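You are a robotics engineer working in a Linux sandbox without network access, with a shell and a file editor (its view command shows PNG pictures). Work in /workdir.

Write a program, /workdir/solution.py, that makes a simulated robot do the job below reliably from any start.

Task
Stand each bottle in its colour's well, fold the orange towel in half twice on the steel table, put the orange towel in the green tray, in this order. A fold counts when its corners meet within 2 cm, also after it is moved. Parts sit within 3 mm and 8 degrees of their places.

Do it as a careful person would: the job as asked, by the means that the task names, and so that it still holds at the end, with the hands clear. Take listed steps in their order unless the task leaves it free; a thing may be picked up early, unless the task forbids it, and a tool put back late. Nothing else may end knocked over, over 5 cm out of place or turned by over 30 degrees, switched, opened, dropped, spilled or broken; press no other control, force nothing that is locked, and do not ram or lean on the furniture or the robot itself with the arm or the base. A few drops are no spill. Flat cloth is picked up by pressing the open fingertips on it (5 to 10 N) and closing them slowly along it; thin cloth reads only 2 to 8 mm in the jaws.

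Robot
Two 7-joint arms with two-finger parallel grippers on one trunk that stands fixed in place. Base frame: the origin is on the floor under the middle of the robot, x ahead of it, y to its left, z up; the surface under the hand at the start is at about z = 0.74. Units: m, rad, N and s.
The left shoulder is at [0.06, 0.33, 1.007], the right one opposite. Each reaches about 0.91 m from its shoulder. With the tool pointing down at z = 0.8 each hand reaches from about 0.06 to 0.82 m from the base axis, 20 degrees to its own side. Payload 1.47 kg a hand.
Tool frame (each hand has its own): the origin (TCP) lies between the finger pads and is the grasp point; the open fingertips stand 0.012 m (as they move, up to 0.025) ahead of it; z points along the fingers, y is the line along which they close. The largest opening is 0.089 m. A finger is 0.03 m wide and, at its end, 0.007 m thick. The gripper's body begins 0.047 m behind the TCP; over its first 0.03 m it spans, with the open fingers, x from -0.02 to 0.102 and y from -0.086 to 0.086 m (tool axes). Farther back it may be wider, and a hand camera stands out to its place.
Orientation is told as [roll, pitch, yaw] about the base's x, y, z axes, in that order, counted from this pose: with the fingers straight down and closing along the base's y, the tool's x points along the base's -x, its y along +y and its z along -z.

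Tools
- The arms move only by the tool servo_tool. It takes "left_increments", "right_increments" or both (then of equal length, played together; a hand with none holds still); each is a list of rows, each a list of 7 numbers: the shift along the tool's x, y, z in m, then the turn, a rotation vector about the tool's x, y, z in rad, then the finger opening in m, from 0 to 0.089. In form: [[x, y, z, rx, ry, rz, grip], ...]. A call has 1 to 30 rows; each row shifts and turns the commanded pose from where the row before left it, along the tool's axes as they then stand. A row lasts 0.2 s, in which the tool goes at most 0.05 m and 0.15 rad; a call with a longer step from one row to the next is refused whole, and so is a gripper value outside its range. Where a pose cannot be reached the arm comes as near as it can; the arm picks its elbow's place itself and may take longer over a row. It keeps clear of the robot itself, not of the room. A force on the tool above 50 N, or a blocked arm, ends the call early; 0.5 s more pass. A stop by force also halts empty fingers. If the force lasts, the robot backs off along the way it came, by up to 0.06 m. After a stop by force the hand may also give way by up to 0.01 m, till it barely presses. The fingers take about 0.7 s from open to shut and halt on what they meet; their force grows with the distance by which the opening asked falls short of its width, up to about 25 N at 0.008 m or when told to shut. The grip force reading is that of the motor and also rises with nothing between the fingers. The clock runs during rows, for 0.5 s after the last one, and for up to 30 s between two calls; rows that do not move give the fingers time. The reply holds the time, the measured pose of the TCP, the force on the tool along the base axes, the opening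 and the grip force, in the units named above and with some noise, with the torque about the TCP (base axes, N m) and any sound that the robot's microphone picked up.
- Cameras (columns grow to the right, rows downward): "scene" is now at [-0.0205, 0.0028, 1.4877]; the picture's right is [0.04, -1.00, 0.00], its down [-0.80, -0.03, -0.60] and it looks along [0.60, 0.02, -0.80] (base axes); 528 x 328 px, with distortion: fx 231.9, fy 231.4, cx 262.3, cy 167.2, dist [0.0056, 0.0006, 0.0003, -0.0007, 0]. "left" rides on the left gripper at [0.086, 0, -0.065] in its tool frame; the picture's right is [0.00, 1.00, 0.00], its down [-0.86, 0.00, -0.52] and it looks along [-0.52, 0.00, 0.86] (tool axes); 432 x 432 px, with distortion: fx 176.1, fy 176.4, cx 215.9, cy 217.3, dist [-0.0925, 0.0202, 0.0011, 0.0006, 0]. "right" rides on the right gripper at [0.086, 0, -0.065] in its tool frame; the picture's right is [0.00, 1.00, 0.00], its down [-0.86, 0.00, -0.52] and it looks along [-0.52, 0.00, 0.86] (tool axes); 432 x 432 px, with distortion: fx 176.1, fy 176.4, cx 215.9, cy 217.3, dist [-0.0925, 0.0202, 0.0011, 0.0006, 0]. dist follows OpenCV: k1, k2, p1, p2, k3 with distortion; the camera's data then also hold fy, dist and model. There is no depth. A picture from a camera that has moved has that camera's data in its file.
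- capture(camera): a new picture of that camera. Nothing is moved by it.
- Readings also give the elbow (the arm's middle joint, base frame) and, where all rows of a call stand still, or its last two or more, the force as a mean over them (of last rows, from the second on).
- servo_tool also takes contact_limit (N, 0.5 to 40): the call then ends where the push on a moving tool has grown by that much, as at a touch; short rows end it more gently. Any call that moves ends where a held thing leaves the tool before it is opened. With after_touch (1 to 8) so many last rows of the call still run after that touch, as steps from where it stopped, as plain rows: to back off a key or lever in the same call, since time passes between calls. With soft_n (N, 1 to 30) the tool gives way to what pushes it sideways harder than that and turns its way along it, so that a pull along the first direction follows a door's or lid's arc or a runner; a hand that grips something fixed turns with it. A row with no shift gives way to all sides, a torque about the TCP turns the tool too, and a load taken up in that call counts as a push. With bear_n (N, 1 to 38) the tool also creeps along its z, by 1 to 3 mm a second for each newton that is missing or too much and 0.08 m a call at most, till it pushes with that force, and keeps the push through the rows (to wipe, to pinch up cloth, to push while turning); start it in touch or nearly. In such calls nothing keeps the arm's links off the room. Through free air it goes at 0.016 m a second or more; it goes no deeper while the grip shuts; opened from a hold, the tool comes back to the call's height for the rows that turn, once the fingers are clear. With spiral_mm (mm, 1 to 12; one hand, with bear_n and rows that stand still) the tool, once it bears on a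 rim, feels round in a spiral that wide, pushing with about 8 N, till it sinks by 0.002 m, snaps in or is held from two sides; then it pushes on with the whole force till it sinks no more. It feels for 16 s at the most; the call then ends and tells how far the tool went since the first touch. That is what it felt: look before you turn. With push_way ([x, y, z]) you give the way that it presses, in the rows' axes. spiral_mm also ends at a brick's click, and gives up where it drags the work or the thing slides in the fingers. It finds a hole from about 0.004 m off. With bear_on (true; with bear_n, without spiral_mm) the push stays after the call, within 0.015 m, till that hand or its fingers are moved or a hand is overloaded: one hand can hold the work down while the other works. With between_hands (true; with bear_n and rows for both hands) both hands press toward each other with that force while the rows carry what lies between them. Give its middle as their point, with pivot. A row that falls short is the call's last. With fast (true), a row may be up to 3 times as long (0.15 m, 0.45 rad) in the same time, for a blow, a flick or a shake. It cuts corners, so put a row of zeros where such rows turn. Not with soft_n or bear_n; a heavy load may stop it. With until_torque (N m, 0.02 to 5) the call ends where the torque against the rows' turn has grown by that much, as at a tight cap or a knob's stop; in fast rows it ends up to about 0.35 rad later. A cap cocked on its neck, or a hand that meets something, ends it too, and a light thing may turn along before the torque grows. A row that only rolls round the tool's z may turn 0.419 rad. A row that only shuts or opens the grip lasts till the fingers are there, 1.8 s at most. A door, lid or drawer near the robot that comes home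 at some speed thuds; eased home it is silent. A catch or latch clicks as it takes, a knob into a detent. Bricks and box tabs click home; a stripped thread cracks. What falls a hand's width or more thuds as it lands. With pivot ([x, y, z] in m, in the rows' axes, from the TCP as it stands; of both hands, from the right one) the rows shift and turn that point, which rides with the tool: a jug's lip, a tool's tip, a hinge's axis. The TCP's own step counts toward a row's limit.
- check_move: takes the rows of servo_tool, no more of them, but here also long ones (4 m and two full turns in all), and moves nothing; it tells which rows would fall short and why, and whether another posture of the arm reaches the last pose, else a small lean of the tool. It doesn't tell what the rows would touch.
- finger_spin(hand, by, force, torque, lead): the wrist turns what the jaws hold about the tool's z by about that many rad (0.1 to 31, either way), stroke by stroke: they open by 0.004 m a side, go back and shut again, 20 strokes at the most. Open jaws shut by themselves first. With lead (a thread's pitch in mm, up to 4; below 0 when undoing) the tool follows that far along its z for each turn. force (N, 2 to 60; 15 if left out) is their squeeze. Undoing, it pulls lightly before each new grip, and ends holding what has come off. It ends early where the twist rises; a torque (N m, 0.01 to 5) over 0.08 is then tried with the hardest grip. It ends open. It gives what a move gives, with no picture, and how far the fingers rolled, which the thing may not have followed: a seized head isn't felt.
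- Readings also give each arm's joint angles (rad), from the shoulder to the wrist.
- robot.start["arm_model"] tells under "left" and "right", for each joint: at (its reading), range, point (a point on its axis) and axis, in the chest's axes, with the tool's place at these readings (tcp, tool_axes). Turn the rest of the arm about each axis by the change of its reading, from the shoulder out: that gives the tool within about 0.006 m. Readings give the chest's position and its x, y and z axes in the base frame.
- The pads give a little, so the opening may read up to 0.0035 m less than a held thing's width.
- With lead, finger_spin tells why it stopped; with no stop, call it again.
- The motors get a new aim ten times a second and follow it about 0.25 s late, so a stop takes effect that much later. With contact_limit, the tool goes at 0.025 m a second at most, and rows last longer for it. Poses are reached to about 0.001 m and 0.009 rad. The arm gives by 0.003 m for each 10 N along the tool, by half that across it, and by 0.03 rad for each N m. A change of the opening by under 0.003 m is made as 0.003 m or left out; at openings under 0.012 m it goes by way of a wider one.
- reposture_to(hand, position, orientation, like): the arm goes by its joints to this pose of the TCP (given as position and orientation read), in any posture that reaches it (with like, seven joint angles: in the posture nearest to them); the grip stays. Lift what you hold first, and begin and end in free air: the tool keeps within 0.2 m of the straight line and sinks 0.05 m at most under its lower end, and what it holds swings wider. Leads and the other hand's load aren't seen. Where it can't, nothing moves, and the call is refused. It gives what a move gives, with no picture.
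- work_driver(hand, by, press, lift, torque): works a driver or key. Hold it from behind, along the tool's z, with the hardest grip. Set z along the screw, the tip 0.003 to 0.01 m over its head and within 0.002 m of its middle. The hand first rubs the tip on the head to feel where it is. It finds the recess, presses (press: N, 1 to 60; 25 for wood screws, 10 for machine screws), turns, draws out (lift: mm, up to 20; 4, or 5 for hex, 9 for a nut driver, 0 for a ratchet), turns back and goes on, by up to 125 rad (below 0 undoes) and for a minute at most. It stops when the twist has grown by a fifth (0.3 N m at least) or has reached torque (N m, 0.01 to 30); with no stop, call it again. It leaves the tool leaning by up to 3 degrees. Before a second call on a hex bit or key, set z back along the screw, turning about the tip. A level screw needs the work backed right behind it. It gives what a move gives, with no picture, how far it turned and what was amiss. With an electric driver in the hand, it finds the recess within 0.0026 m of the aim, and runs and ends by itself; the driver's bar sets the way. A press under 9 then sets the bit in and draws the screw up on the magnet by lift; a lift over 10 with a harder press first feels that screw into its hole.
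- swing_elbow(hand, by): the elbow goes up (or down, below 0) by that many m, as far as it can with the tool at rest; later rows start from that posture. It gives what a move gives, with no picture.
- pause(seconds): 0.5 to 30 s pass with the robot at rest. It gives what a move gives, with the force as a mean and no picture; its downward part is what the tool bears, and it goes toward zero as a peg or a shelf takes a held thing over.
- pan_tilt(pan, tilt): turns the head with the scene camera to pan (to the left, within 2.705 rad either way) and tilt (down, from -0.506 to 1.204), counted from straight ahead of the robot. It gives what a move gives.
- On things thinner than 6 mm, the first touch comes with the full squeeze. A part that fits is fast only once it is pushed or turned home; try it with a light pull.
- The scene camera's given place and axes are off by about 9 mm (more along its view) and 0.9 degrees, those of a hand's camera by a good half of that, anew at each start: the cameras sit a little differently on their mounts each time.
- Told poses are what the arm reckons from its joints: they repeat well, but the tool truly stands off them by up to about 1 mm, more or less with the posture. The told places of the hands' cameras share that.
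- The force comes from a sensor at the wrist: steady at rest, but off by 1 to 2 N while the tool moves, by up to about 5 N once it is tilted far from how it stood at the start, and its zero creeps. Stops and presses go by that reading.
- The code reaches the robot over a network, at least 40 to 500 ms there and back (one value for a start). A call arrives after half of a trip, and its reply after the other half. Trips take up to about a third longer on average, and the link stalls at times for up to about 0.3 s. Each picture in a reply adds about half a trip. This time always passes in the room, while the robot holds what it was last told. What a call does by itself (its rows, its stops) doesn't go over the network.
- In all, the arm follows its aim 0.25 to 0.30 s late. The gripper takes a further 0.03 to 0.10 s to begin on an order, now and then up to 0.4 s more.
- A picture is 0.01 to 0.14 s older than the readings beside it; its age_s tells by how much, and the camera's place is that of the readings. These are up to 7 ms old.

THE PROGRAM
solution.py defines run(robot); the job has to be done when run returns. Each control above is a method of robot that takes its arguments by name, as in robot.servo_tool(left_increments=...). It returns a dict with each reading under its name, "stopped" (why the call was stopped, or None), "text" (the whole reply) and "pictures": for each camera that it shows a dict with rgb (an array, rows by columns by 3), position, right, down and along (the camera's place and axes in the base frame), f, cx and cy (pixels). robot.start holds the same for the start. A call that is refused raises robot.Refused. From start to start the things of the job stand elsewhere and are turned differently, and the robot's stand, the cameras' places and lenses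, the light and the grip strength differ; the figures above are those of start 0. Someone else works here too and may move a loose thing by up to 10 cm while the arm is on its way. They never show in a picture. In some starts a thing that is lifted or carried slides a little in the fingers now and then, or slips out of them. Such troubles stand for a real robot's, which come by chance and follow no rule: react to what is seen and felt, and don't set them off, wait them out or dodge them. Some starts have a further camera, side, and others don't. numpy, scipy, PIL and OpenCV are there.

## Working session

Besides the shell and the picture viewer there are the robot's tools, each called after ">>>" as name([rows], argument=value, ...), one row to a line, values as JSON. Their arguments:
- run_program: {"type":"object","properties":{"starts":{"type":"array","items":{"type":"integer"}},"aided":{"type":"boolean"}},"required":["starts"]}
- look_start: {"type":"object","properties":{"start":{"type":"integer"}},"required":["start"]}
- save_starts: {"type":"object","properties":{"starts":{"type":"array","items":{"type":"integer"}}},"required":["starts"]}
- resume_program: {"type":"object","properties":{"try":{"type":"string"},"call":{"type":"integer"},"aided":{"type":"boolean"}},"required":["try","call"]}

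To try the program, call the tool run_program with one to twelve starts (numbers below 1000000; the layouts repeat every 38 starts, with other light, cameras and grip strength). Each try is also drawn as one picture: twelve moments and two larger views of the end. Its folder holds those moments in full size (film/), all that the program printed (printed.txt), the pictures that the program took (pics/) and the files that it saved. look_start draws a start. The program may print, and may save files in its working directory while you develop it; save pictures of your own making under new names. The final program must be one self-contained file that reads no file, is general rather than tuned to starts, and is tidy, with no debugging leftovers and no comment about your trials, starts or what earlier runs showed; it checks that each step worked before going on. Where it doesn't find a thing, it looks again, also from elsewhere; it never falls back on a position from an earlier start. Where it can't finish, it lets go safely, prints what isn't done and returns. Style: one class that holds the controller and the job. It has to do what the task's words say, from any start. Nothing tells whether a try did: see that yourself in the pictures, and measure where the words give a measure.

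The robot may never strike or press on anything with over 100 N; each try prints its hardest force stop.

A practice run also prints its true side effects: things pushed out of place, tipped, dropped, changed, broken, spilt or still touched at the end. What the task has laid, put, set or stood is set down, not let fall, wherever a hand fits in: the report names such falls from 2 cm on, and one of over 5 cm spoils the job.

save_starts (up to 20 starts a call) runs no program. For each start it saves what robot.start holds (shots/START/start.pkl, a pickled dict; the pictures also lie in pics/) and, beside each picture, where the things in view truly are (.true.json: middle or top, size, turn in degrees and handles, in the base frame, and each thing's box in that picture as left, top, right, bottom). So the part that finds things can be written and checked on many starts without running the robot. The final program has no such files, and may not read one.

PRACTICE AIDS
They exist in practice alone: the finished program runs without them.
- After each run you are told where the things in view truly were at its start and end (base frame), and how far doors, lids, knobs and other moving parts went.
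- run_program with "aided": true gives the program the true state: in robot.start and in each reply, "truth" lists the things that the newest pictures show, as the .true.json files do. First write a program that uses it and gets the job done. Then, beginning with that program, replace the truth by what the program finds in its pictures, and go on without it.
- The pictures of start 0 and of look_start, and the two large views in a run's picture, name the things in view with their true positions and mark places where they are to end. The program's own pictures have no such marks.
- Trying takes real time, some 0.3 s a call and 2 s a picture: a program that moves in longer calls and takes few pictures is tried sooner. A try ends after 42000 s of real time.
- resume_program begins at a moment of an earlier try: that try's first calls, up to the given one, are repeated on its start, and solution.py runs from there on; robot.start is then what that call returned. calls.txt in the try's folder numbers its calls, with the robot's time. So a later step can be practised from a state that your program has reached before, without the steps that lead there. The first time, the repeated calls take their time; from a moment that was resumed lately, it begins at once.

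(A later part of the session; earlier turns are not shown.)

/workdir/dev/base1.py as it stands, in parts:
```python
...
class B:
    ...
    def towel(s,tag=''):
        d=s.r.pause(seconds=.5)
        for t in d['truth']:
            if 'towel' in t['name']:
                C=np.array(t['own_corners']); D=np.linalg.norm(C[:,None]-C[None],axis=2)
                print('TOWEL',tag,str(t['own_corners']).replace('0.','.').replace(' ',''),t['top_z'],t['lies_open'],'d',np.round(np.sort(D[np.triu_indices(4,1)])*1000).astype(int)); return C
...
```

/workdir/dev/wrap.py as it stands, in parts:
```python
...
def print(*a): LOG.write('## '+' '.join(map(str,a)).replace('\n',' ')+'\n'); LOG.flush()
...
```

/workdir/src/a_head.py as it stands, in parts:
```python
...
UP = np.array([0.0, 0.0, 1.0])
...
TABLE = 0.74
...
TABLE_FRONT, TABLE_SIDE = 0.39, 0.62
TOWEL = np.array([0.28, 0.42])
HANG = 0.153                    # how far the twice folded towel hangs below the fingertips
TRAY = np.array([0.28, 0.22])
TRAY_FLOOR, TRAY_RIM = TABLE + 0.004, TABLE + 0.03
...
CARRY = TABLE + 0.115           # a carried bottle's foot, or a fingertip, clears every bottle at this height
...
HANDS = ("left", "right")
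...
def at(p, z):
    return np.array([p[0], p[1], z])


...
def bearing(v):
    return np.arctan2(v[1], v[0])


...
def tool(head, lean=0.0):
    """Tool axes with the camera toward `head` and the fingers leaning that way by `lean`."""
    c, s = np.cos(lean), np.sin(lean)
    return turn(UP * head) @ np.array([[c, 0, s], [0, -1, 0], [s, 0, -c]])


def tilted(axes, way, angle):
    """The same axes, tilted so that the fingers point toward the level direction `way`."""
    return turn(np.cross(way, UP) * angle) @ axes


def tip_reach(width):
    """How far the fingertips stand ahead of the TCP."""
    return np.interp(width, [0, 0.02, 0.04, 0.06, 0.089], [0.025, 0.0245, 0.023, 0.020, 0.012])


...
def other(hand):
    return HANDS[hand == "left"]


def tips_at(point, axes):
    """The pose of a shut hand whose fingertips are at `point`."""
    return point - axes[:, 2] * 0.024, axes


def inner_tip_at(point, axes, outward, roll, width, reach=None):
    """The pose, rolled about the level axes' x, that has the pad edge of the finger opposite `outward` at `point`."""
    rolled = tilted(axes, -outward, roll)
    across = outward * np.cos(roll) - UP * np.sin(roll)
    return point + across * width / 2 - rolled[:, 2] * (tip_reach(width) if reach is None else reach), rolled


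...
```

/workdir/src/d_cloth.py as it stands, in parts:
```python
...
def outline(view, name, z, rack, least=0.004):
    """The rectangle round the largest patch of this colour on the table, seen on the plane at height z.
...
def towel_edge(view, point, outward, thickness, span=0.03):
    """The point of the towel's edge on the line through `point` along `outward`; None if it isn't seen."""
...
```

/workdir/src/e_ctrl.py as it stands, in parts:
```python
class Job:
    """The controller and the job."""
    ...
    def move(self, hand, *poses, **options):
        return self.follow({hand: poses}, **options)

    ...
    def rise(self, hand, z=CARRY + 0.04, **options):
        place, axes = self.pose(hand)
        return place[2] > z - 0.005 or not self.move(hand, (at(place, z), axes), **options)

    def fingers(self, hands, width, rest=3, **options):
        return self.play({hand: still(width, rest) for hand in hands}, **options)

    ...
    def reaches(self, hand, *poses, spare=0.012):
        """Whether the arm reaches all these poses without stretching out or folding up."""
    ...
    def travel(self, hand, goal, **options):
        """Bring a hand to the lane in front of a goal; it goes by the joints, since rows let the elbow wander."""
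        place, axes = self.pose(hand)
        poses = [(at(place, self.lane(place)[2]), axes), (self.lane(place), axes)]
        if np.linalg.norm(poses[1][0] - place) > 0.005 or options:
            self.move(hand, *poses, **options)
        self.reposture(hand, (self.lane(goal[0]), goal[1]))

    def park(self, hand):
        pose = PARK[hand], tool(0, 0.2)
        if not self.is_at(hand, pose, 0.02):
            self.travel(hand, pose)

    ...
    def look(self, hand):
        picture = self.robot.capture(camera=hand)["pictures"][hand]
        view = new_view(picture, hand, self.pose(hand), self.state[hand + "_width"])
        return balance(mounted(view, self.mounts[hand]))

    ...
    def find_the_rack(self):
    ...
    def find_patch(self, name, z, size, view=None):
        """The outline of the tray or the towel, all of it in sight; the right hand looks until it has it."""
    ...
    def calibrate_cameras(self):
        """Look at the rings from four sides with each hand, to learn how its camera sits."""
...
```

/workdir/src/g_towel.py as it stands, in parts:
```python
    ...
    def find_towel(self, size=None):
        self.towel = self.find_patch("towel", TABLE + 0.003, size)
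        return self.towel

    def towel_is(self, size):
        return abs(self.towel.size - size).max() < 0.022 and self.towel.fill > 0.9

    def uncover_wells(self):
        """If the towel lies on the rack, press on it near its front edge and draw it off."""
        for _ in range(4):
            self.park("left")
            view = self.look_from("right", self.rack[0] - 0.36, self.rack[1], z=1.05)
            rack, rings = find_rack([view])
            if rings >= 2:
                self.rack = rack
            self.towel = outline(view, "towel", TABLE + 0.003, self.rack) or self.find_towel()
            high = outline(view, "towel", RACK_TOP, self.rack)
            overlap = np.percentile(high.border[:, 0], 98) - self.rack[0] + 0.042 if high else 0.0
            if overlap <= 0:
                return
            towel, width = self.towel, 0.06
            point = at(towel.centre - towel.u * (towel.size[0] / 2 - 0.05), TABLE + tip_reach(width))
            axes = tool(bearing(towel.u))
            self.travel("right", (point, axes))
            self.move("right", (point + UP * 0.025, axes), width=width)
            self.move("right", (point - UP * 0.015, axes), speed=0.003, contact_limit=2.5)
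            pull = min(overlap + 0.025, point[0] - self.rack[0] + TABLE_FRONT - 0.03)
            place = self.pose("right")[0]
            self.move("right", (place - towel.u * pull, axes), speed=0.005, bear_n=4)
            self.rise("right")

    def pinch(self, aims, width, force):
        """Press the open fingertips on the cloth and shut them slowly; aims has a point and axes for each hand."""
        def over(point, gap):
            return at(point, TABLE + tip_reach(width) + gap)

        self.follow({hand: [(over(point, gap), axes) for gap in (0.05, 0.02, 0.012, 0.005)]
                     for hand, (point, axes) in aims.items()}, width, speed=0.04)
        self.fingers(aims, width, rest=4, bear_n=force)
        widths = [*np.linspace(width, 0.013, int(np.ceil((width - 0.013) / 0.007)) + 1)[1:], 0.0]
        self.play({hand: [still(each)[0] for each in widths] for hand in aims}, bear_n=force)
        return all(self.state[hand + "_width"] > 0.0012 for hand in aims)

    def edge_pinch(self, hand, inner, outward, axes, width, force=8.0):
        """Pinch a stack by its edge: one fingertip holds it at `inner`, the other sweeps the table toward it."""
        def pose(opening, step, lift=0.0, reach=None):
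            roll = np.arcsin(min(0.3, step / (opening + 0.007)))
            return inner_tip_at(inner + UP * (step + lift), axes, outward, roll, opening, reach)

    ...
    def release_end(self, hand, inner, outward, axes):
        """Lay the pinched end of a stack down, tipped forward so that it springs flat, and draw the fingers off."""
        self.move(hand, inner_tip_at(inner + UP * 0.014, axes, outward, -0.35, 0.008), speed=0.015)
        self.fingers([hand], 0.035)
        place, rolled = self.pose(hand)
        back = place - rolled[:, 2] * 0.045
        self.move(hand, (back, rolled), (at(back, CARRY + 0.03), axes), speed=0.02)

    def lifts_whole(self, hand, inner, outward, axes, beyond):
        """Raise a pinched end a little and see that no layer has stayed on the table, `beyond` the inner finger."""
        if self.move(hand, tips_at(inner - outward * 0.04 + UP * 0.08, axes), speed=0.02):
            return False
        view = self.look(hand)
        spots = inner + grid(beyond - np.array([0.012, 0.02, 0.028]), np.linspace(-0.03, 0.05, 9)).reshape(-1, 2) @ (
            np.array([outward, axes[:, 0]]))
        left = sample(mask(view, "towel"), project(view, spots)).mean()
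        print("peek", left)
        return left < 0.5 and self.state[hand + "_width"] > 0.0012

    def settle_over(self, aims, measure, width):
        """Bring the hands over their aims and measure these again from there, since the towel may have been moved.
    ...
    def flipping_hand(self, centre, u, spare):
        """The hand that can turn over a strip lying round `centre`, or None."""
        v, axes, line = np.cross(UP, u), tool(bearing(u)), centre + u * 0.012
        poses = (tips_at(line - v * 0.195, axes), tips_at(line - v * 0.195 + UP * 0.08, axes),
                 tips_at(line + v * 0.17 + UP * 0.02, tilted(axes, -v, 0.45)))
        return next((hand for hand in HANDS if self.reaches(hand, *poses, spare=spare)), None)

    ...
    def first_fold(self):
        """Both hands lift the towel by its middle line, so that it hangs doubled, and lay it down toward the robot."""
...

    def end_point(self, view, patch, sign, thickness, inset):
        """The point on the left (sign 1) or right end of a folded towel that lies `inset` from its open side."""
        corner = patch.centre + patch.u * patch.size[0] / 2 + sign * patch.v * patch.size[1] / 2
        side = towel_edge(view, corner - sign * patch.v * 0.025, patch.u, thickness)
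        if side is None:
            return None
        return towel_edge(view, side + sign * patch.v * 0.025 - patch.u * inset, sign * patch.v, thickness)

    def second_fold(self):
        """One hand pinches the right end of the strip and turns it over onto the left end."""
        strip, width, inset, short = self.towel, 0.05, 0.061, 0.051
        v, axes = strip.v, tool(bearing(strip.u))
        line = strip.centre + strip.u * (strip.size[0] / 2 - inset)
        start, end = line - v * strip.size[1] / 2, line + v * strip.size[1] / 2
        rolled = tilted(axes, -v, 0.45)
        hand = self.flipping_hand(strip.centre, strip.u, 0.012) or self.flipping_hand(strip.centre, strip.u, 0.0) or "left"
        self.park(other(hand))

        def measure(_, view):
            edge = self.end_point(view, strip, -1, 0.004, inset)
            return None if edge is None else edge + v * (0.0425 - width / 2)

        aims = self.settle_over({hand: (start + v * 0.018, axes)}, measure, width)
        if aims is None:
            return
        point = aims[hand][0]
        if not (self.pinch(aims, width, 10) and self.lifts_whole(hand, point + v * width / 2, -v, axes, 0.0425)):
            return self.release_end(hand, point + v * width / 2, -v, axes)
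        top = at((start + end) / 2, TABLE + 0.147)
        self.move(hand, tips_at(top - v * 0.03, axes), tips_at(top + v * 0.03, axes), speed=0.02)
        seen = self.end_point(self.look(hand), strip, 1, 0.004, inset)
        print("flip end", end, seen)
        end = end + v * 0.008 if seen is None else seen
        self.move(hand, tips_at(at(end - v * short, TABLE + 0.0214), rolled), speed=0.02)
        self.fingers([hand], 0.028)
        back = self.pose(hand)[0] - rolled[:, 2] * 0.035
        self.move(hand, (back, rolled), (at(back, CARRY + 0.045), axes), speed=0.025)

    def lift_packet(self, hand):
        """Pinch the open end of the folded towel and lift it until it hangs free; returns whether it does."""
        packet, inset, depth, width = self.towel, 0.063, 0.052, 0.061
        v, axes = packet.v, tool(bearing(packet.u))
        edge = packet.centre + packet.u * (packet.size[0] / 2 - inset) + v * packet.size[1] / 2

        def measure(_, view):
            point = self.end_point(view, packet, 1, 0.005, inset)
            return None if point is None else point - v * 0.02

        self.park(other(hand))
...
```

```bash
cd /workdir && cat dev/wrap.py dev/mk.sh dev/exp18.py dev/mock.py dev/plan.py dev/lib.py dev/sp.py dev/z.py dev/brief.py; ls runs | tail -30
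```

```text
# ---- development wrapper
import pickle, sys, time, traceback
np.set_printoptions(precision=4,suppress=True,linewidth=250)
LOG=open('log.txt','w'); T0=time.time()
def print(*a): LOG.write('## '+' '.join(map(str,a)).replace('\n',' ')+'\n'); LOG.flush()
class Spy:
    def __init__(s,r): s.r=r; s.start=r.start; s.Refused=r.Refused; s.n=0; s.shots=[]; s.job=None; s.truth={}
    def __getattr__(s,name):
        def call(**k):
            s.n+=1; f=sys._getframe(1); st=[]
            while f:
                if f.f_code.co_name not in('play','follow','move','go','reposture','fingers','look','call','work','run','<module>','<dictcomp>','<listcomp>','lead') and 'self' in f.f_locals and isinstance(f.f_locals['self'],Job): st.append(f.f_code.co_name)
                f=f.f_back
            d=getattr(s.r,name)(**k); w='<'.join(st[:2])
            if name=='capture':
                c=k['camera']; j=s.job
                s.shots.append((c,d['pictures'][c],{k:v for k,v in j.state.items() if k not in('pictures','text')},d.get('truth'),dict(n=s.n,where=st,mount=j.mounts[c],rack=j.rack,bottles=dict(j.bottles),locals={k:v for k,v in {**sys._getframe(3).f_locals,**sys._getframe(2).f_locals}.items() if k in('k','held','well','place','foot') and not callable(v)})))
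                LOG.write('%d pic%d %s %s\n'%(s.n,len(s.shots)-1,c,w))
            else:
                for h in [h for h in HANDS if h+'_increments' in k or k.get('hand')==h]:
                    LOG.write('%d %.0f %s %s %s p%s F%s M%s w%.4f g%.0f q%s %s %s\n'%(s.n,d['clock'],w,h[0],{a:b for a,b in k.items() if a in('contact_limit','bear_n','spiral_mm','soft_n')} or (name[:3] if name!='servo_tool' else ''),d[h+'_position'],d[h+'_ft_force'],d[h+'_moment'],d[h+'_width'],d[h+'_gripper_force'],np.round(d[h+'_joint angles'],1).tolist(),(d['stopped'] or '')[:90],d['text'][-260:].replace('\n',' ') if 'spiral_mm' in k else ''))
            for t in d.get('truth') or []:
                if 'towel' in t['name']: v=np.array(t['own_corners'])
                elif 'bottle' in t['name'] or t['name'] in('green tray','leaflet'): v=np.r_[t['centre'],t.get('tilt',0)/1000]
                else: continue
                o=s.truth.get(t['name'])
                if o is None or abs(o-v).max()>.0015 and (name=='capture' or 'bottle' in t['name'] and any(x in w for x in('seat','let_go','stand'))):
                    s.truth[t['name']]=v; LOG.write('   T %s %s%s\n'%(t['name'].split()[0 if 'bottle' in t['name'] else -1],str(v.round(3).tolist()).replace(' ',''),' dmax %d'%(1000*np.linalg.norm(v[:,None]-v[None],axis=2).max()) if v.ndim>1 else ''))
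            LOG.flush(); return d
        return call
def run(robot):
    spy=Spy(robot); job=spy.job=Job(spy)
    try: job.work()
    except Exception: print('EXC',traceback.format_exc())
    print('wall',round(time.time()-T0)); pickle.dump(spy.shots,open('shots.pkl','wb'))
cd /workdir; cat src/[a-g]_*.py dev/wrap.py > solution.py; python3 -c "import solution"; rm -f log.txt; python3 -m pyflakes solution.py 2>/dev/null | head; date
import os,re
class Exp(Job):
    kind=0
    def release_end(self,hand,inner,outward,axes):
        P=lambda ahead,z,r,w: inner_tip_at(inner+outward*ahead+UP*z,axes,outward,r,w)
        k=self.kind; r,z,W={0:(-.35,.014,.035),1:(0,.011,.035),2:(-.35,.014,.035),3:(-.35,.014,.05),4:(-.35,.014,.035)}[k]
        if k==4:
            self.move(hand,P(0,z,r,.008),speed=.015); self.fingers([hand],.02); p,R=self.pose(hand)
            self.move(hand,(p-outward*.06+UP*.012,R),(at(p-outward*.06,CARRY+.03),axes),speed=.02); return
        self.move(hand,P(0,z,r,.008),speed=.015)
        ws=np.linspace(.016,W,6); Q=[self.pose(hand)]+[P(0,z,r,w) for w in ws]
        self.play({hand:[*map(row,Q,Q[1:],ws)]+still(W,2)})
        if k==0: self.move(hand,P(.04,.014,r,W),P(.05,.04,r,W),speed=.01)
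        if k==1: self.move(hand,P(.035,.011,0,W),P(.04,.04,0,W),speed=.01)
        if k==2: self.move(hand,P(0,.005,r,W),speed=.003,contact_limit=3); self.move(hand,P(0,.014,r,W),P(.02,.05,r,W),speed=.01)
        if k==3: self.move(hand,P(.0,.012,0,W),speed=.01,spin=.07); self.fingers([hand],W,bear_n=4)
        self.rise(hand)
    def peek(self,hand,centre,way,tag):
        axes=tool(bearing(way)-np.pi/2,.3); self.move(hand,(at(centre+way*.06-level(bearing(way)-np.pi/2)*.08,.87),axes),rest=1)
        v=self.look(hand); C=np.array([t for t in self.robot.shots[-1][3] if 'towel' in t['name']][0]['own_corners'])
        print('RES',tag,'kind',self.kind,'pic',len(self.robot.shots)-1,'dmax %d'%(1000*np.linalg.norm(C[:,None]-C[None],axis=2).max()),'along',((C-C[3])@way*1000).round().tolist()[:3],'z',((C[:,2]-C[3,2])*1000).round().tolist()[:3])
        return C
    def stroke(self,hand,centre,way,side,z):
        axes=tool(bearing(way)-np.pi/2); R=tilted(axes,-way,.4); c=centre+axes[:,0]*side
        self.move(hand,tips_at(c+UP*.06,R),width=0.)
        self.move(hand,tips_at(c+UP*z,R),tips_at(c+way*.11+UP*z,R),speed=.01); print('strokeF',self.state[hand+'_ft_force'])
        self.rise(hand)
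    def put_towel_in_tray(self):
        n=int(re.findall(r'\d+',os.getcwd())[-1]) if 0 else int(abs(self.robot.start['left_position'][0]*1e4+self.robot.start['right_position'][1]*1e4))
        for c in range(3):
            p=self.towel; self.kind=(n+c)%4
            hand='left' if not self.reaches('right',inner_tip_at(p.centre+p.u*.01+p.v*.055+UP*.006,tool(bearing(p.u)),p.v,.3,.012),spare=.005) else 'right'
            centre=at(p.centre,TABLE); centre[0]=self.strip_place()[0]+.07
            if c==2 and n%2: self.kind=4
            if self.lift_packet(hand) and self.hang_over(hand,centre,LEFT):
                self.lay_packet(hand,centre,LEFT); C=self.peek(hand,centre,LEFT,'cycle%d'%c)
                if c==2 or np.linalg.norm(C[:,None]-C[None],axis=2).max()>.018:
                    self.stroke(hand,centre,LEFT,.035,.010); self.peek(hand,centre,LEFT,'stroke')
            self.find_towel()
        self.kind=(n+3)%4
        r=Job.put_towel_in_tray(self); self.peek('right',at(self.tray.centre,TRAY_FLOOR),self.tray.u,'tray'); return r
Job0=Job
def run(robot):
    spy=Spy(robot); job=spy.job=Exp(spy)
    try: job.work()
    except Exception: print('EXC',traceback.format_exc())
    print('wall',round(time.time()-T0)); pickle.dump(spy.shots,open('shots.pkl','wb'))
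"""Crude stand-in robot: catches coding errors only. usage: mock.py layout [events]"""
import sys,os,pickle,colorsys,numpy as np
os.makedirs('/tmp/mock',exist_ok=True); sys.path.insert(0,'/workdir/dev')
from truth import things
TH=things(int(sys.argv[1])); EV=dict(a.split('=') for a in sys.argv[2:]); os.chdir('/tmp/mock')
exec(compile(open('/workdir/solution.py').read(),'/workdir/solution.py','exec'))
COL=np.array([[170,25,20],[200,165,20],[40,90,200],[40,140,45],[225,225,222],[115,45,170],[220,90,135]],float)
class Mock:
    class Refused(Exception): pass
    def __init__(s):
        s.start=pickle.load(open(f'/workdir/shots/{sys.argv[1]}/start.pkl','rb')); s.t=0; s.n={}
        s.P={h:(np.array(s.start[h+'_position']),Rotation.from_euler('xyz',s.start[h+'_orientation']).as_matrix()@DOWNWARD) for h in HANDS}
        s.w={h:OPEN for h in HANDS}; s.held={}; s.cloth=set()
        tb=TH['steel table']['top']; s.rack=np.array([tb[0],tb[1],RACK_TOP,0]); s.wells=wells_of(s.rack)
        s.B={k:(at(TH[n+' care bottle']['centre'],TABLE),UP) for k,n in enumerate(NAMES)}
        C=np.array(TH['orange towel']['own_corners']); s.towel=[at(C.mean(0),TABLE),unit(at(C[1]+C[2]-C[0]-C[3],0)),TOWEL.copy()]
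        s.towel[0][0]=min(s.towel[0][0],tb[0]-.2)
        s.tray=[at(TH['tray']['top'],TABLE),level(wrap(np.radians(TH['tray']['yaw']+90),np.pi)),TRAY]
        s.pic=s.start['pictures']['left']; p=s.pic
        K=np.array([[p['f'],0,p['cx']],[0,p['fy'],p['cy']],[0,0,1]]); px=grid(np.arange(432.),np.arange(432.))[...,::-1].reshape(-1,1,2).copy()
        s.rays=np.c_[cv2.undistortPointsIter(px,K,np.array(p['dist']),None,None,(1,12,0)).reshape(-1,2),np.ones(432*432)]
    def event(s,name):
        s.n[name]=s.n.get(name,0)+1; return str(s.n[name]) in EV.get(name,'').split(',')
    def truth(s):
        c,u,z=s.towel; v=np.cross(UP,u)
        return [dict(name=NAMES[k]+' care bottle',centre=(f+a*HEIGHT[k]/2).tolist(),tilt=np.degrees(np.arccos(np.clip(a[2],-1,1)))) for k,(f,a) in s.B.items()]+[dict(name='orange towel',own_corners=[(c+u*z[0]/2+v*z[1]/2).tolist()]*4)]
    def reply(s,stop=None):
        d={'clock':s.t,'stopped':stop,'text':'','truth':s.truth(),'pictures':{}}
        for h,(p,R) in s.P.items():
            d.update({h+'_position':p.round(4).tolist(),h+'_orientation':Rotation.from_matrix(R@DOWNWARD).as_euler('xyz').tolist(),h+'_width':s.w[h],h+'_ft_force':[0,0,0],h+'_moment':[0,0,0],h+'_gripper_force':25*(h in s.held),h+'_joint angles':[0]*7})
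        return d
    def floor(s,k,f):
        if np.hypot(*(f-s.wells[k])[:2])<.002: return RACK_TOP-WELL_DEPTH
        return RACK_TOP if abs(f[0]-s.rack[0])<.04 and abs(f[1]-s.rack[1])<.2 else TABLE
    def put(s,h,p,R):
        stop=None
        if h in s.held:
            k,o,a=s.held[h]; f=p+R@o; gap=s.floor(k,f)-f[2]
            if gap>5e-4: p=p+UP*gap; stop='force'
            s.B[k]=p+R@o,R@a
        elif p[2]+R[2,2]*tip_reach(s.w[h])<TABLE-.002: p=at(p,TABLE-R[2,2]*tip_reach(s.w[h])); stop='force'
        s.P[h]=p,R; return stop
    def servo_tool(s,**k):
        rows={h:k[h+'_increments'] for h in HANDS if h+'_increments' in k}; stop=None
        assert len({len(r) for r in rows.values()})==1
        for h,rs in rows.items():
            assert 1<=len(rs)<=30
            for r in rs:
                assert np.isfinite(r).all() and np.linalg.norm(r[:3])<=.05 and np.linalg.norm(r[3:6])<=.15 and 0<=r[6]<=.089,r
                p,R=s.P[h]; s.t+=.2; stop=s.put(h,p+R@r[:3],R@turn(r[3:6])); p,R=s.P[h]
                if h in s.held:
                    b=s.held[h][0]
                    if r[6]>2*RADIUS[b]:
                        del s.held[h]; f,a=s.B[b]; assert f[2]-s.floor(b,f)<.004,'DROPPED'; s.B[b]=at(f,s.floor(b,f)),UP
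                else:
                    for b,(f,a) in s.B.items():
                        o,ax=(f-p)@R,a@R
                        if r[6]<2*RADIUS[b]<=s.w[h]+1e-6 and np.linalg.norm(np.cross(o,ax))<.016 and 0<-o@ax<HEIGHT[b]+.005: s.held[h]=b,o*[1,0,1],ax
                if r[6]<.002 and h not in s.held and p[2]<.78 and s.w[h]>.01 and not s.event('miss'): s.cloth.add(h)
                if r[6]>.01: s.cloth.discard(h)
                s.w[h]=2*RADIUS[s.held[h][0]] if h in s.held else .007 if h in s.cloth else r[6]
                if stop and 'bear_n' not in k: break
                stop=None
            if 'spiral_mm' in k and h in s.held:
                b=s.held[h][0]; d=s.wells[b]-s.B[b][0]
                if np.hypot(*d[:2])<.005: s.put(h,s.P[h][0]+d-UP*.03,s.P[h][1])
            if h not in s.held and s.P[h][0][2]<.9:
                for b,(f,a) in s.B.items():
                    if np.hypot(*(f-s.P[h][0])[:2])<.02 and f[2]<TABLE+.001 and s.event('move'): s.B[b]=f+[-.03,.03,0],a
        return s.reply(stop)
    def reposture_to(s,hand,position,orientation,like=None):
        s.t+=3; R=Rotation.from_euler('xyz',orientation).as_matrix()@DOWNWARD
        if like is None: print('REFUSED',hand,position); raise s.Refused()
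        if hand in s.held:
            k,o,a=s.held[hand]
            if s.event('slide'): T=turn([0,.15,0]); s.held[hand]=k,T@(o-a*.008),T@a
            if s.event('drop'):
                del s.held[hand]; s.w[hand]=0; s.B[k]=at(s.B[k][0]+[-.02,0.02,0],TABLE+RADIUS[k]),level(float(EV.get('yaw',1))); return s.reply('held thing left')
        s.put(hand,np.array(position),R); return s.reply()
    def pause(s,seconds): return s.reply()
    def capture(s,camera):
        p,R=s.P[camera]; o=p+R@CAMERA; A=R@np.array([[0,1,0],[-.8572,0,-.515],[-.515,0,.8572]]).T; d=s.rays@A.T
        im=np.full((len(d),3),120.); dz=np.minimum(d[:,2],-1e-3); depth=(TABLE-o[2])/dz
        def plane(z): t=(z-o[2])/dz; return t,o+d*t[:,None]
        for (c,u,size),z,col in((s.tray,TRAY_RIM,[105,135,85]),(s.towel,TABLE+.003,[230,105,40])):
            if s.cloth and col[0]>200 and size[0]<.2 and (size[1]<.3 or abs(p[1]-c[1]+.1)<.08): continue
            t,X=plane(z); im[(abs((X-c)@np.array([u,np.cross(UP,u)]).T)<size/2).all(1)]=col
        t,X=plane(RACK_TOP); m=(abs(X-s.rack[:3])[:,:2]<[.033,.195]).all(1); im[m]=60; depth[m]=t[m]
        for k,w in enumerate(s.wells):
            r=np.linalg.norm(X-w,axis=1); im[r<RADIUS[k]+RING]=COL[k]; im[r<RADIUS[k]+.0005]=25
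        for k,(f,a) in s.B.items():
            c=f+a*HEIGHT[k]/2-o; I=np.where(np.linalg.norm(np.cross(d,c),axis=1)<.055*np.linalg.norm(d,axis=1))[0]; D=d[I]; q=o-f
            Dp,qp=D-np.outer(D@a,a),q-(q@a)*a
            for r,lo,hi in((RADIUS[k],0,HEIGHT[k]-.015),(CAP[k],HEIGHT[k]-.015,HEIGHT[k])):
                AA=(Dp*Dp).sum(1); BB=Dp@qp; disc=BB*BB-AA*(qp@qp-r*r); t=(-BB-np.sqrt(abs(disc)))/AA; h=q@a+t*(D@a)
                hits=[(t,(disc>0)&(h>lo)&(h<hi),h)]
                for e in(lo,hi): t=(e-q@a)/(D@a+1e-12); hits.append((t,np.linalg.norm(qp+Dp*t[:,None],axis=1)<r,0*t+e))
                for t,m,h in hits:
                    m=m&(t>0)&(t<depth[I]); depth[I[m]]=t[m]
                    im[I[m]]=35 if lo else np.where(((h[m]>.027)&(h[m]<HEIGHT[k]-.026))[:,None],215,COL[k])
        rgb=np.clip(cv2.GaussianBlur(im.reshape(432,432,3),(0,0),.7)+np.random.randn(432,432,3)*2,0,255).astype(np.uint8)
        return {'pictures':{camera:{**s.pic,'rgb':rgb,'position':o,'right':A[:,0],'down':A[:,1],'along':A[:,2]}},'truth':s.truth()}
M=Mock()
def hook(name,after):
    old=getattr(Job,name)
    def new(self,*a,**k):
        n=M.n.get('miss',0); r=old(self,*a,**k)
        if not set(map(str,range(n+1,M.n.get('miss',0)+1)))&set(EV.get('miss','').split(',')): after(self,*a)
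        return r
    setattr(Job,name,new)
hook('first_fold',lambda j: setattr(M,'towel',[j.strip_place()+AHEAD*.07,AHEAD,TOWEL/[2,1]]))
hook('second_fold',lambda j: setattr(M,'towel',[M.towel[0]+LEFT*.1,AHEAD,TOWEL/2]))
hook('lay_packet',lambda j,h,c,way: setattr(M,'towel',[at(c,TABLE),np.cross(way,UP),TOWEL/2]))
run(M)
sys.stdout.write('seated %s t=%.0f\n'%([int(np.linalg.norm(M.B[k][0]-M.wells[k]+UP*WELL_DEPTH)<.003) for k in range(7)],M.t))
from lib import *
from truth import things
def setup(s):
    d=pickle.load(open(f'/workdir/shots/{s}/start.pkl','rb')); th=things(s); j=Job(SimpleNamespace(start=d))
    tb=th['steel table']['top']; j.rack=np.array([tb[0],tb[1],RACK_TOP,0]); C=np.array(th['orange towel']['own_corners']); u=unit(at(C[1]+C[2]-C[0]-C[3],0))
    j.towel=SimpleNamespace(centre=at(C.mean(0),TABLE),u=u,v=np.cross(UP,u),size=TOWEL+.005)
    a=wrap(np.radians(th['tray']['yaw']+90),np.pi); u=level(a); v=np.cross(UP,u); c=at(th['tray']['top'],TABLE)
    K=[c+i*.14*u+k*.11*v for i,k in((-1,-1),(1,-1),(1,1),(-1,1),(-1,-1))]
    j.tray=SimpleNamespace(centre=c,u=u,v=v,size=TRAY,border=np.vstack([np.linspace(a,b,50) for a,b in zip(K,K[1:])]))
    for k,n in enumerate(NAMES):
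        if n+' care bottle' in th: j.bottles[k]=at(th[n+' care bottle']['centre'],TABLE),UP
    return j
if __name__=='__main__':
  for s in map(int,sys.argv[1:]):
    j=setup(s); t=time.time(); tries=[0]*7; out=[]
    while not os.environ.get('NB'):
        k,plan=j.next_plan(tries)
        if k is None: break
        tries[k]+=1; c,h,g,spot=plan; lean=np.arcsin(g[1][2,0])
        out.append('%s%s%d:%.1f%s'%(NAMES[k][:2],h[0].upper(),round(lean*100),c,'' if spot is None else '>S'))
        if spot is None: j.seated.add(k); j.bottles[k]=j.well_floor(k),UP
        else: j.bottles[k]=spot,UP
    p=j.strip_place(); inner=p+AHEAD*.08+LEFT*(.215-.052); ok=j.reaches('right',inner_tip_at(inner+UP*.006,tool(0),LEFT,.3,.012),spare=.005)
    f2=[j.flipping_hand(p+AHEAD*.07,AHEAD,.012) or '-']
    ax=tool(bearing(j.tray.u)-np.pi/2); I=j.tray.centre+j.tray.u*.053
    tr=j.reaches('right',inner_tip_at(I+UP*.018,ax,j.tray.u,-.35,.008),tips_at(I-j.tray.u*.02+UP*.05,ax),tips_at(I-j.tray.u*.17+UP*.22,ax),spare=.0)
    print(s,len(j.seated),len(j.bottles),' '.join(out),'%.0fs'%(time.time()-t),'y%.2f'%p[1],''.join(f2),'' if ok else 'RELAY','' if tr else 'TRAYFAR',flush=True)
import glob,pickle,time,sys,os
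exec(compile(''.join(open(f).read() for f in sorted(glob.glob('/workdir/src/[a-m]_*.py'))),'src','exec'))
np.set_printoptions(precision=4,suppress=True,linewidth=170)
def mk(s,e=None):
    c,p,L=s[:3]; R=Rotation.from_euler('xyz',L[c+'_orientation']).as_matrix()@DOWNWARD
    if e is None: e=s[4]['mount'] if len(s)>4 else np.zeros(6)
    return balance(mounted(new_view(p,c,(np.array(L[c+'_position']),R),L[c+'_width']),e))
def mont(ims,cols,f='/workdir/dev/a.png'):
    ims=list(ims)
    while len(ims)%cols: ims.append(np.zeros_like(ims[0]))
    cv2.imwrite(f,np.vstack([np.hstack(ims[i:i+cols]) for i in range(0,len(ims),cols)])[...,::-1])
def img(v): return np.clip(v.rgb*120,0,255).astype(np.uint8)
def runs(n): return sorted(glob.glob(f'/workdir/runs/{n:03d}_*'),key=lambda d:int(d.split('start')[-1]))
def shots(d): return pickle.load(open(d+'/shots.pkl','rb'))
from lib import *
# usage: sp.py cols run_start=i,j,k ...   (indices into shots.pkl)
cols=int(sys.argv[1]); W=min(864,1728//cols); ims=[]
for arg in sys.argv[2:]:
    rs,_,sel=arg.partition('='); r,_,st=rs.partition('_')
    S=shots(sorted(glob.glob(f'/workdir/runs/{int(r):03d}_*start{st}'))[0])
    for i in (range(*map(int,sel.split(':'))) if ':' in sel else map(int,sel.split(','))):
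        im=cv2.resize(np.ascontiguousarray(S[i][1]['rgb']),(W,W),interpolation=cv2.INTER_CUBIC if W>432 else cv2.INTER_AREA)
        cv2.putText(im,f'{st}:{i}',(5,W-8),0,0.6,(0,0,255),2); ims.append(im)
mont(ims,cols)
from lib import *
# zoom on the towel's corners: z.py cols halfsize run_start=i,j
cols=int(sys.argv[1]); H=int(sys.argv[2]); W=min(576,1728//cols); ims=[]
for arg in sys.argv[3:]:
    rs,_,sel=arg.partition('='); r,_,st=rs.partition('_')
    S=shots(sorted(glob.glob(f'/workdir/runs/{int(r):03d}_*start{st}'))[0])
    for i in map(int,sel.split(',')):
        v=mk(S[i]); C=np.array([t for t in S[i][3] if 'towel' in t['name']][0]['own_corners'])
        c=project(v,C.mean(0)-v.pose[1][:,0]*.06*(v.pose[1][2,2]<0))
        M=np.array([[W/2/H,0,W/2-c[0]*W/2/H],[0,W/2/H,W/2-c[1]*W/2/H]])
        im=cv2.warpAffine(np.ascontiguousarray(S[i][1]['rgb']),M,(W,W),flags=cv2.INTER_CUBIC)
        for j,p in enumerate(project(v,C)): cv2.putText(im,str(j),tuple((M@[*p,1]).astype(int)),0,.4,(0,0,255),1)
        cv2.putText(im,f'{st}:{i}',(5,W-8),0,0.6,(0,0,255),2); ims.append(im)
mont(ims,cols)
import sys,re,glob
run=int(sys.argv[1])
for d in sorted(glob.glob(f'/workdir/runs/{run:03d}_*'),key=lambda d:int(d.split('start')[-1])):
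    out=[d.split('start')[-1]]
    for l in open(d+'/log.txt'):
        l=l.strip()
        if l.startswith('variant'): out.append(l[8:]+'\n   ')
        elif l.startswith('TOWEL'):
            t=l.split()
            if len(t)>5 and t[1][0]!='[' and t[1] not in('pinched1','hang1'):
                D=list(map(int,re.findall(r'\d+',l.split(' d ')[1])))
                out.append(f'{t[1]}:'+(f'{D[0]},{D[1]}' if t[1][-1]=='1' or t[1]=='pinched2' else '%d,%d..%d'%(D[0],D[1],D[5]))+(f'(z{t[3][2:]})' if 'free' in t[1] else '')+('\n   ' if t[1] in('free2',) else ''))
        elif l.startswith('shut'):
            m=re.search(r' w (\S+) (\S+)',l); out.append(f'[{float(m[1])*1000:.1f}@{float(m[2]):.0f}]')
        elif l.startswith('spine'): out.append(re.sub(r'[\s.]+',' ',l[6:]))
        elif l.startswith('WALL end'): out.append(l[5:])
        elif ' q ' in l and not l.endswith('None'): out.append('!'+l.split()[0]+':'+l.split('] ')[-1][:25])
    print(' '.join(out))
017_start379
017_start417
017_start455
017_start75
018_start760
018_start761
018_start763
018_start766
018_start768
018_start772
018_start773
018_start774
018_start781
018_start785
018_start789
018_start792
019_start760
019_start774
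020_start799
020_start801
020_start804
020_start806
020_start810
020_start811
020_start819
020_start823
020_start824
020_start827
020_start830
020_start831
```

```bash
cd /workdir && python3 - <<'EOF'
s=open('src/g_towel.py').read()
a=s.index('    def release_end('); b=s.index('    def lifts_whole(')
s=s[:a]+'''    def release_end(self, hand, point, outward, axes, roll=0.45, height=0.0214, width=0.028, back=0.035):
        """Let a pinched end go from a hand that leans `outward`, so that it springs flat, and draw the fingers off."""
        rolled = tilted(axes, -outward, roll)
        self.move(hand, tips_at(point + UP * height, rolled), speed=0.02)
        self.fingers([hand], width)
        place = self.pose(hand)[0] - rolled[:, 2] * back
        self.move(hand, (place, rolled), (at(place, CARRY + 0.045), axes), speed=0.025)

'''+s[b:]
s=s.replace("return left < 0.5 and","return left < 0.1 and")
a=s.index('    def end_point(')
s=s[:a]+'''    def second_fold(self):
        """One hand pinches the right end of the strip and turns it over onto the left end."""
        strip, width, inset, depth = self.towel, 0.05, 0.061, 0.0425
        u, v, axes = strip.u, strip.v, tool(bearing(strip.u))
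        line = strip.centre + u * (strip.size[0] / 2 - inset)
        start, end = line - v * strip.size[1] / 2, line + v * strip.size[1] / 2
        hand = self.flipping_hand(strip.centre, u, 0.012) or self.flipping_hand(strip.centre, u, 0.0) or "left"
        self.park(other(hand))

        def measure(_, view):
            edge = towel_end(view, start, u, -v, inset)
            return None if edge is None else edge + v * (depth - width / 2)

        aims = self.settle_over({hand: (start + v * (depth - width / 2), axes)}, measure, width)
        if aims is None:
            return
        inner = aims[hand][0] + v * width / 2
        if not (self.pinch(aims, width, 10) and self.lifts_whole(hand, inner, -v, axes, depth)):
            return self.release_end(hand, inner, -v, axes)
        top = at((start + end) / 2, TABLE + 0.147)
        self.move(hand, tips_at(top - v * 0.03, axes), tips_at(top + v * 0.03, axes), speed=0.02)
        # Lifting one end draws the other one in a little.
        end = end - v * 0.021
        seen = towel_end(self.look(hand), end, u, v, inset)
        print("flip end", end, seen)
        self.release_end(hand, (end if seen is None else seen) - v * 0.046 + u * 0.007, v, axes)

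    def fold_the_towel(self):
        self.tray = self.find_patch("tray", TRAY_RIM, TRAY)
        for _ in range(9):
            self.find_towel()
            print("towel", self.towel.centre, self.towel.size, self.towel.fill)
            if self.towel_is(TOWEL / 2):
                return
            if self.towel_is(TOWEL):
                self.first_fold()
            elif self.towel_is(TOWEL / [2, 1]):
                self.second_fold()
            else:
                break
        raise RuntimeError("the towel does not lie neatly folded")

    # ------------------------------------------------------------ into the tray

    def draw_within_reach(self):
        """Slide the folded towel by its spine until the right hand reaches its open end; returns whether it had to."""
        packet, axes = self.towel, tool(bearing(self.towel.u))
        inner = packet.centre + packet.u * 0.01 + packet.v * (packet.size[1] / 2 - 0.052) + UP * 0.006

        def reached(shift, spare):
            return self.reaches("right", inner_tip_at(inner - packet.v * shift, axes, packet.v, 0.3, 0.012),
                                (at(inner - packet.v * shift, CARRY + 0.01), axes), spare=spare)

        if reached(0.0, 0.005):
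            return False
        shift = next((shift for shift in np.arange(0.04, 0.2, 0.02) if reached(shift, 0.03)), 0.2)
        spine = packet.centre - packet.v * (packet.size[1] / 2 - 0.03)
        turned = tool(bearing(packet.v))
        hand = "right" if self.reaches("right", (at(spine, CARRY), turned), (spine + UP * 0.02, turned)) else "left"
        self.drag_towel(hand, spine, -packet.v * shift, turned)
        return True

    def lift_packet(self):
        """Pinch the open end of the folded towel and lift it until it hangs free; returns whether it does."""
        packet, inset, depth, width = self.towel, 0.063, 0.052, 0.061
        u, v, axes = packet.u, packet.v, tool(bearing(packet.u))
        end = packet.centre + u * (packet.size[0] / 2 - inset) + v * packet.size[1] / 2

        def measure(_, view):
            edge = towel_end(view, end, u, v, inset)
            return None if edge is None else edge - v * 0.02

        self.park("left")
        aims = self.settle_over({"right": (end - v * 0.02, axes)}, measure, width)
        if aims is None:
            return False
        inner = aims["right"][0] + v * (0.02 - depth)
        print("packet edge", aims["right"][0] + v * 0.02)
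        if not (self.edge_pinch("right", inner, v, axes, width) and self.lifts_whole("right", inner, v, axes, depth)):
            self.release_end("right", inner, v, axes)
            return False
        self.move("right", tips_at(at(inner - v * 0.113, TABLE + HANG + 0.07), axes), speed=0.025)
        return self.pinches("right")

    def over_tray(self, ahead, up):
        """The pose that holds the towel `ahead` of the tray's middle and `up` over its floor, the fingers trailing."""
        u, v = self.tray.u, self.tray.v
        return tips_at(at(self.tray.centre + u * ahead + v * 0.01, TRAY_FLOOR + up), tilted(tool(bearing(v)), u, 0.45))

    def lay_packet(self):
        """Carry the hanging towel over the tray and draw it down along the floor, the same side up as before."""
        place, axes = self.over_tray(-0.1, HANG + 0.08)
        self.move("right", (place, tool(bearing(self.tray.v))), speed=0.03, spin=0.12)
        for _ in range(3):
            self.move("right", self.over_tray(0.0, HANG + 0.08), speed=0.03, spin=0.12, rest=2)
            tray = outline(self.look("right"), "tray", TRAY_RIM, self.rack)
            print("tray", self.tray.centre, tray and (tray.centre, tray.size, tray.whole))
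            if not tray or abs(tray.size - TRAY).max() > 0.03 or np.linalg.norm(tray.centre - self.tray.centre) < 0.012:
                break
            self.tray = tray
        self.move("right", self.over_tray(0.115, HANG + 0.05), speed=0.02, rest=2)
        path = (0.115, HANG + 0.005), (0.065, HANG - 0.02), (-0.033, 0.045)
        self.move("right", *[self.over_tray(*station) for station in path], speed=0.02)
        end = at(self.tray.centre - self.tray.u * 0.053 + self.tray.v * 0.01, TRAY_FLOOR)
        self.release_end("right", end, -self.tray.u, tool(bearing(self.tray.v)))

    def towel_in_tray(self):
        """Whether the towel lies within the tray's rim."""
        self.tray = self.find_patch("tray", TRAY_RIM, TRAY, near=self.tray.centre)
        self.towel = self.find_patch("towel", TRAY_FLOOR + 0.006, None, near=self.tray.centre)
        offsets = (self.towel.border - self.tray.centre) @ np.array([self.tray.u, self.tray.v]).T
        print("in tray", self.towel.size, self.towel.fill, abs(offsets).max(0))
        return (abs(offsets) < TRAY / 2 + 0.01).all()

    def put_towel_in_tray(self):
        for _ in range(6):
            if not self.draw_within_reach() and self.lift_packet():
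                self.lay_packet()
                if self.towel_in_tray():
                    return
            self.find_towel()
            if not self.towel_is(TOWEL / 2):
                break
        raise RuntimeError("the towel could not be carried folded")

    # ------------------------------------------------------------ the job

    def let_go(self):
        """Lower whatever a hand still holds until it rests, and open the fingers."""
        for hand in HANDS:
            if self.width[hand] == 0 and self.pinches(hand):
                place, axes = self.pose(hand)
                self.move(hand, (at(place, TABLE + 0.04), axes), speed=0.005, contact_limit=3)
                self.fingers([hand], self.state[hand + "_width"] + 0.015)
                self.rise(hand, speed=0.02)

    def work(self):
        try:
            self.find_the_rack()
            self.uncover_wells()
            self.calibrate_cameras()
            print("rack", self.rack, self.mounts)
            for step in (self.rack_the_bottles, self.fold_the_towel, self.put_towel_in_tray):
                step()
                self.undone.pop(0)
        except (RuntimeError, self.robot.Refused) as trouble:
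            print(f"Stopped, since {trouble}. Not done: {'; '.join(self.undone)}.")
            self.let_go()
        for hand in HANDS:
            self.park(hand)


def run(robot):
    Job(robot).work()
'''
old=s[s.index('            towel, width = self.towel, 0.06\n'):s.index('    def pinch(')]
s=s.replace(old,'''            towel = self.towel
            point = towel.centre - towel.u * (towel.size[0] / 2 - 0.05)
            pull = min(overlap + 0.025, point[0] - self.rack[0] + TABLE_FRONT - 0.03)
            self.drag_towel("right", point, -towel.u * pull, tool(bearing(towel.u)))

    def pinches(self, hand):
        return self.state[hand + "_width"] > 0.0012

''')
s=s.replace('''    def uncover_wells(self):''','''    def drag_towel(self, hand, point, shift, axes):
        """Press two fingertips on the towel at `point` and slide it over the table."""
        width = 0.06
        place = at(point, TABLE + tip_reach(width))
        self.park(other(hand))
        self.travel(hand, (place, axes))
        self.move(hand, (place + UP * 0.03, axes), width=width)
        self.move(hand, (place - UP * 0.015, axes), speed=0.003, contact_limit=2.5)
        self.move(hand, (self.pose(hand)[0] + shift, axes), speed=0.007, bear_n=4)
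        self.rise(hand)

    def uncover_wells(self):''')
s=s.replace('''return all(self.state[hand + "_width"] > 0.0012 for hand in aims)''','return all(map(self.pinches, aims))')
s=s.replace('''and self.state[hand + "_width"] > 0.0012''','and self.pinches(hand)')
open('src/g_towel.py','w').write(s)
d=open('src/d_cloth.py').read()
d+='''

def towel_end(view, end, u, outward, inset):
    """The point near `end` on an end of the folded towel that lies `inset` from its open side, which is toward u."""
    side = towel_edge(view, end + u * inset - outward * 0.035, u, 0.004)
    return None if side is None else towel_edge(view, side + outward * 0.035 - u * inset, outward, 0.004)
'''
open('src/d_cloth.py','w').write(d)
EOF
grep -n "end_point\|towel_end" src/*.py
```

```text
src/d_cloth.py:58:def towel_end(view, end, u, outward, inset):
src/g_towel.py:180:            edge = towel_end(view, start, u, -v, inset)
src/g_towel.py:193:        seen = towel_end(self.look(hand), end, u, v, inset)
src/g_towel.py:239:            edge = towel_end(view, end, u, v, inset)
```

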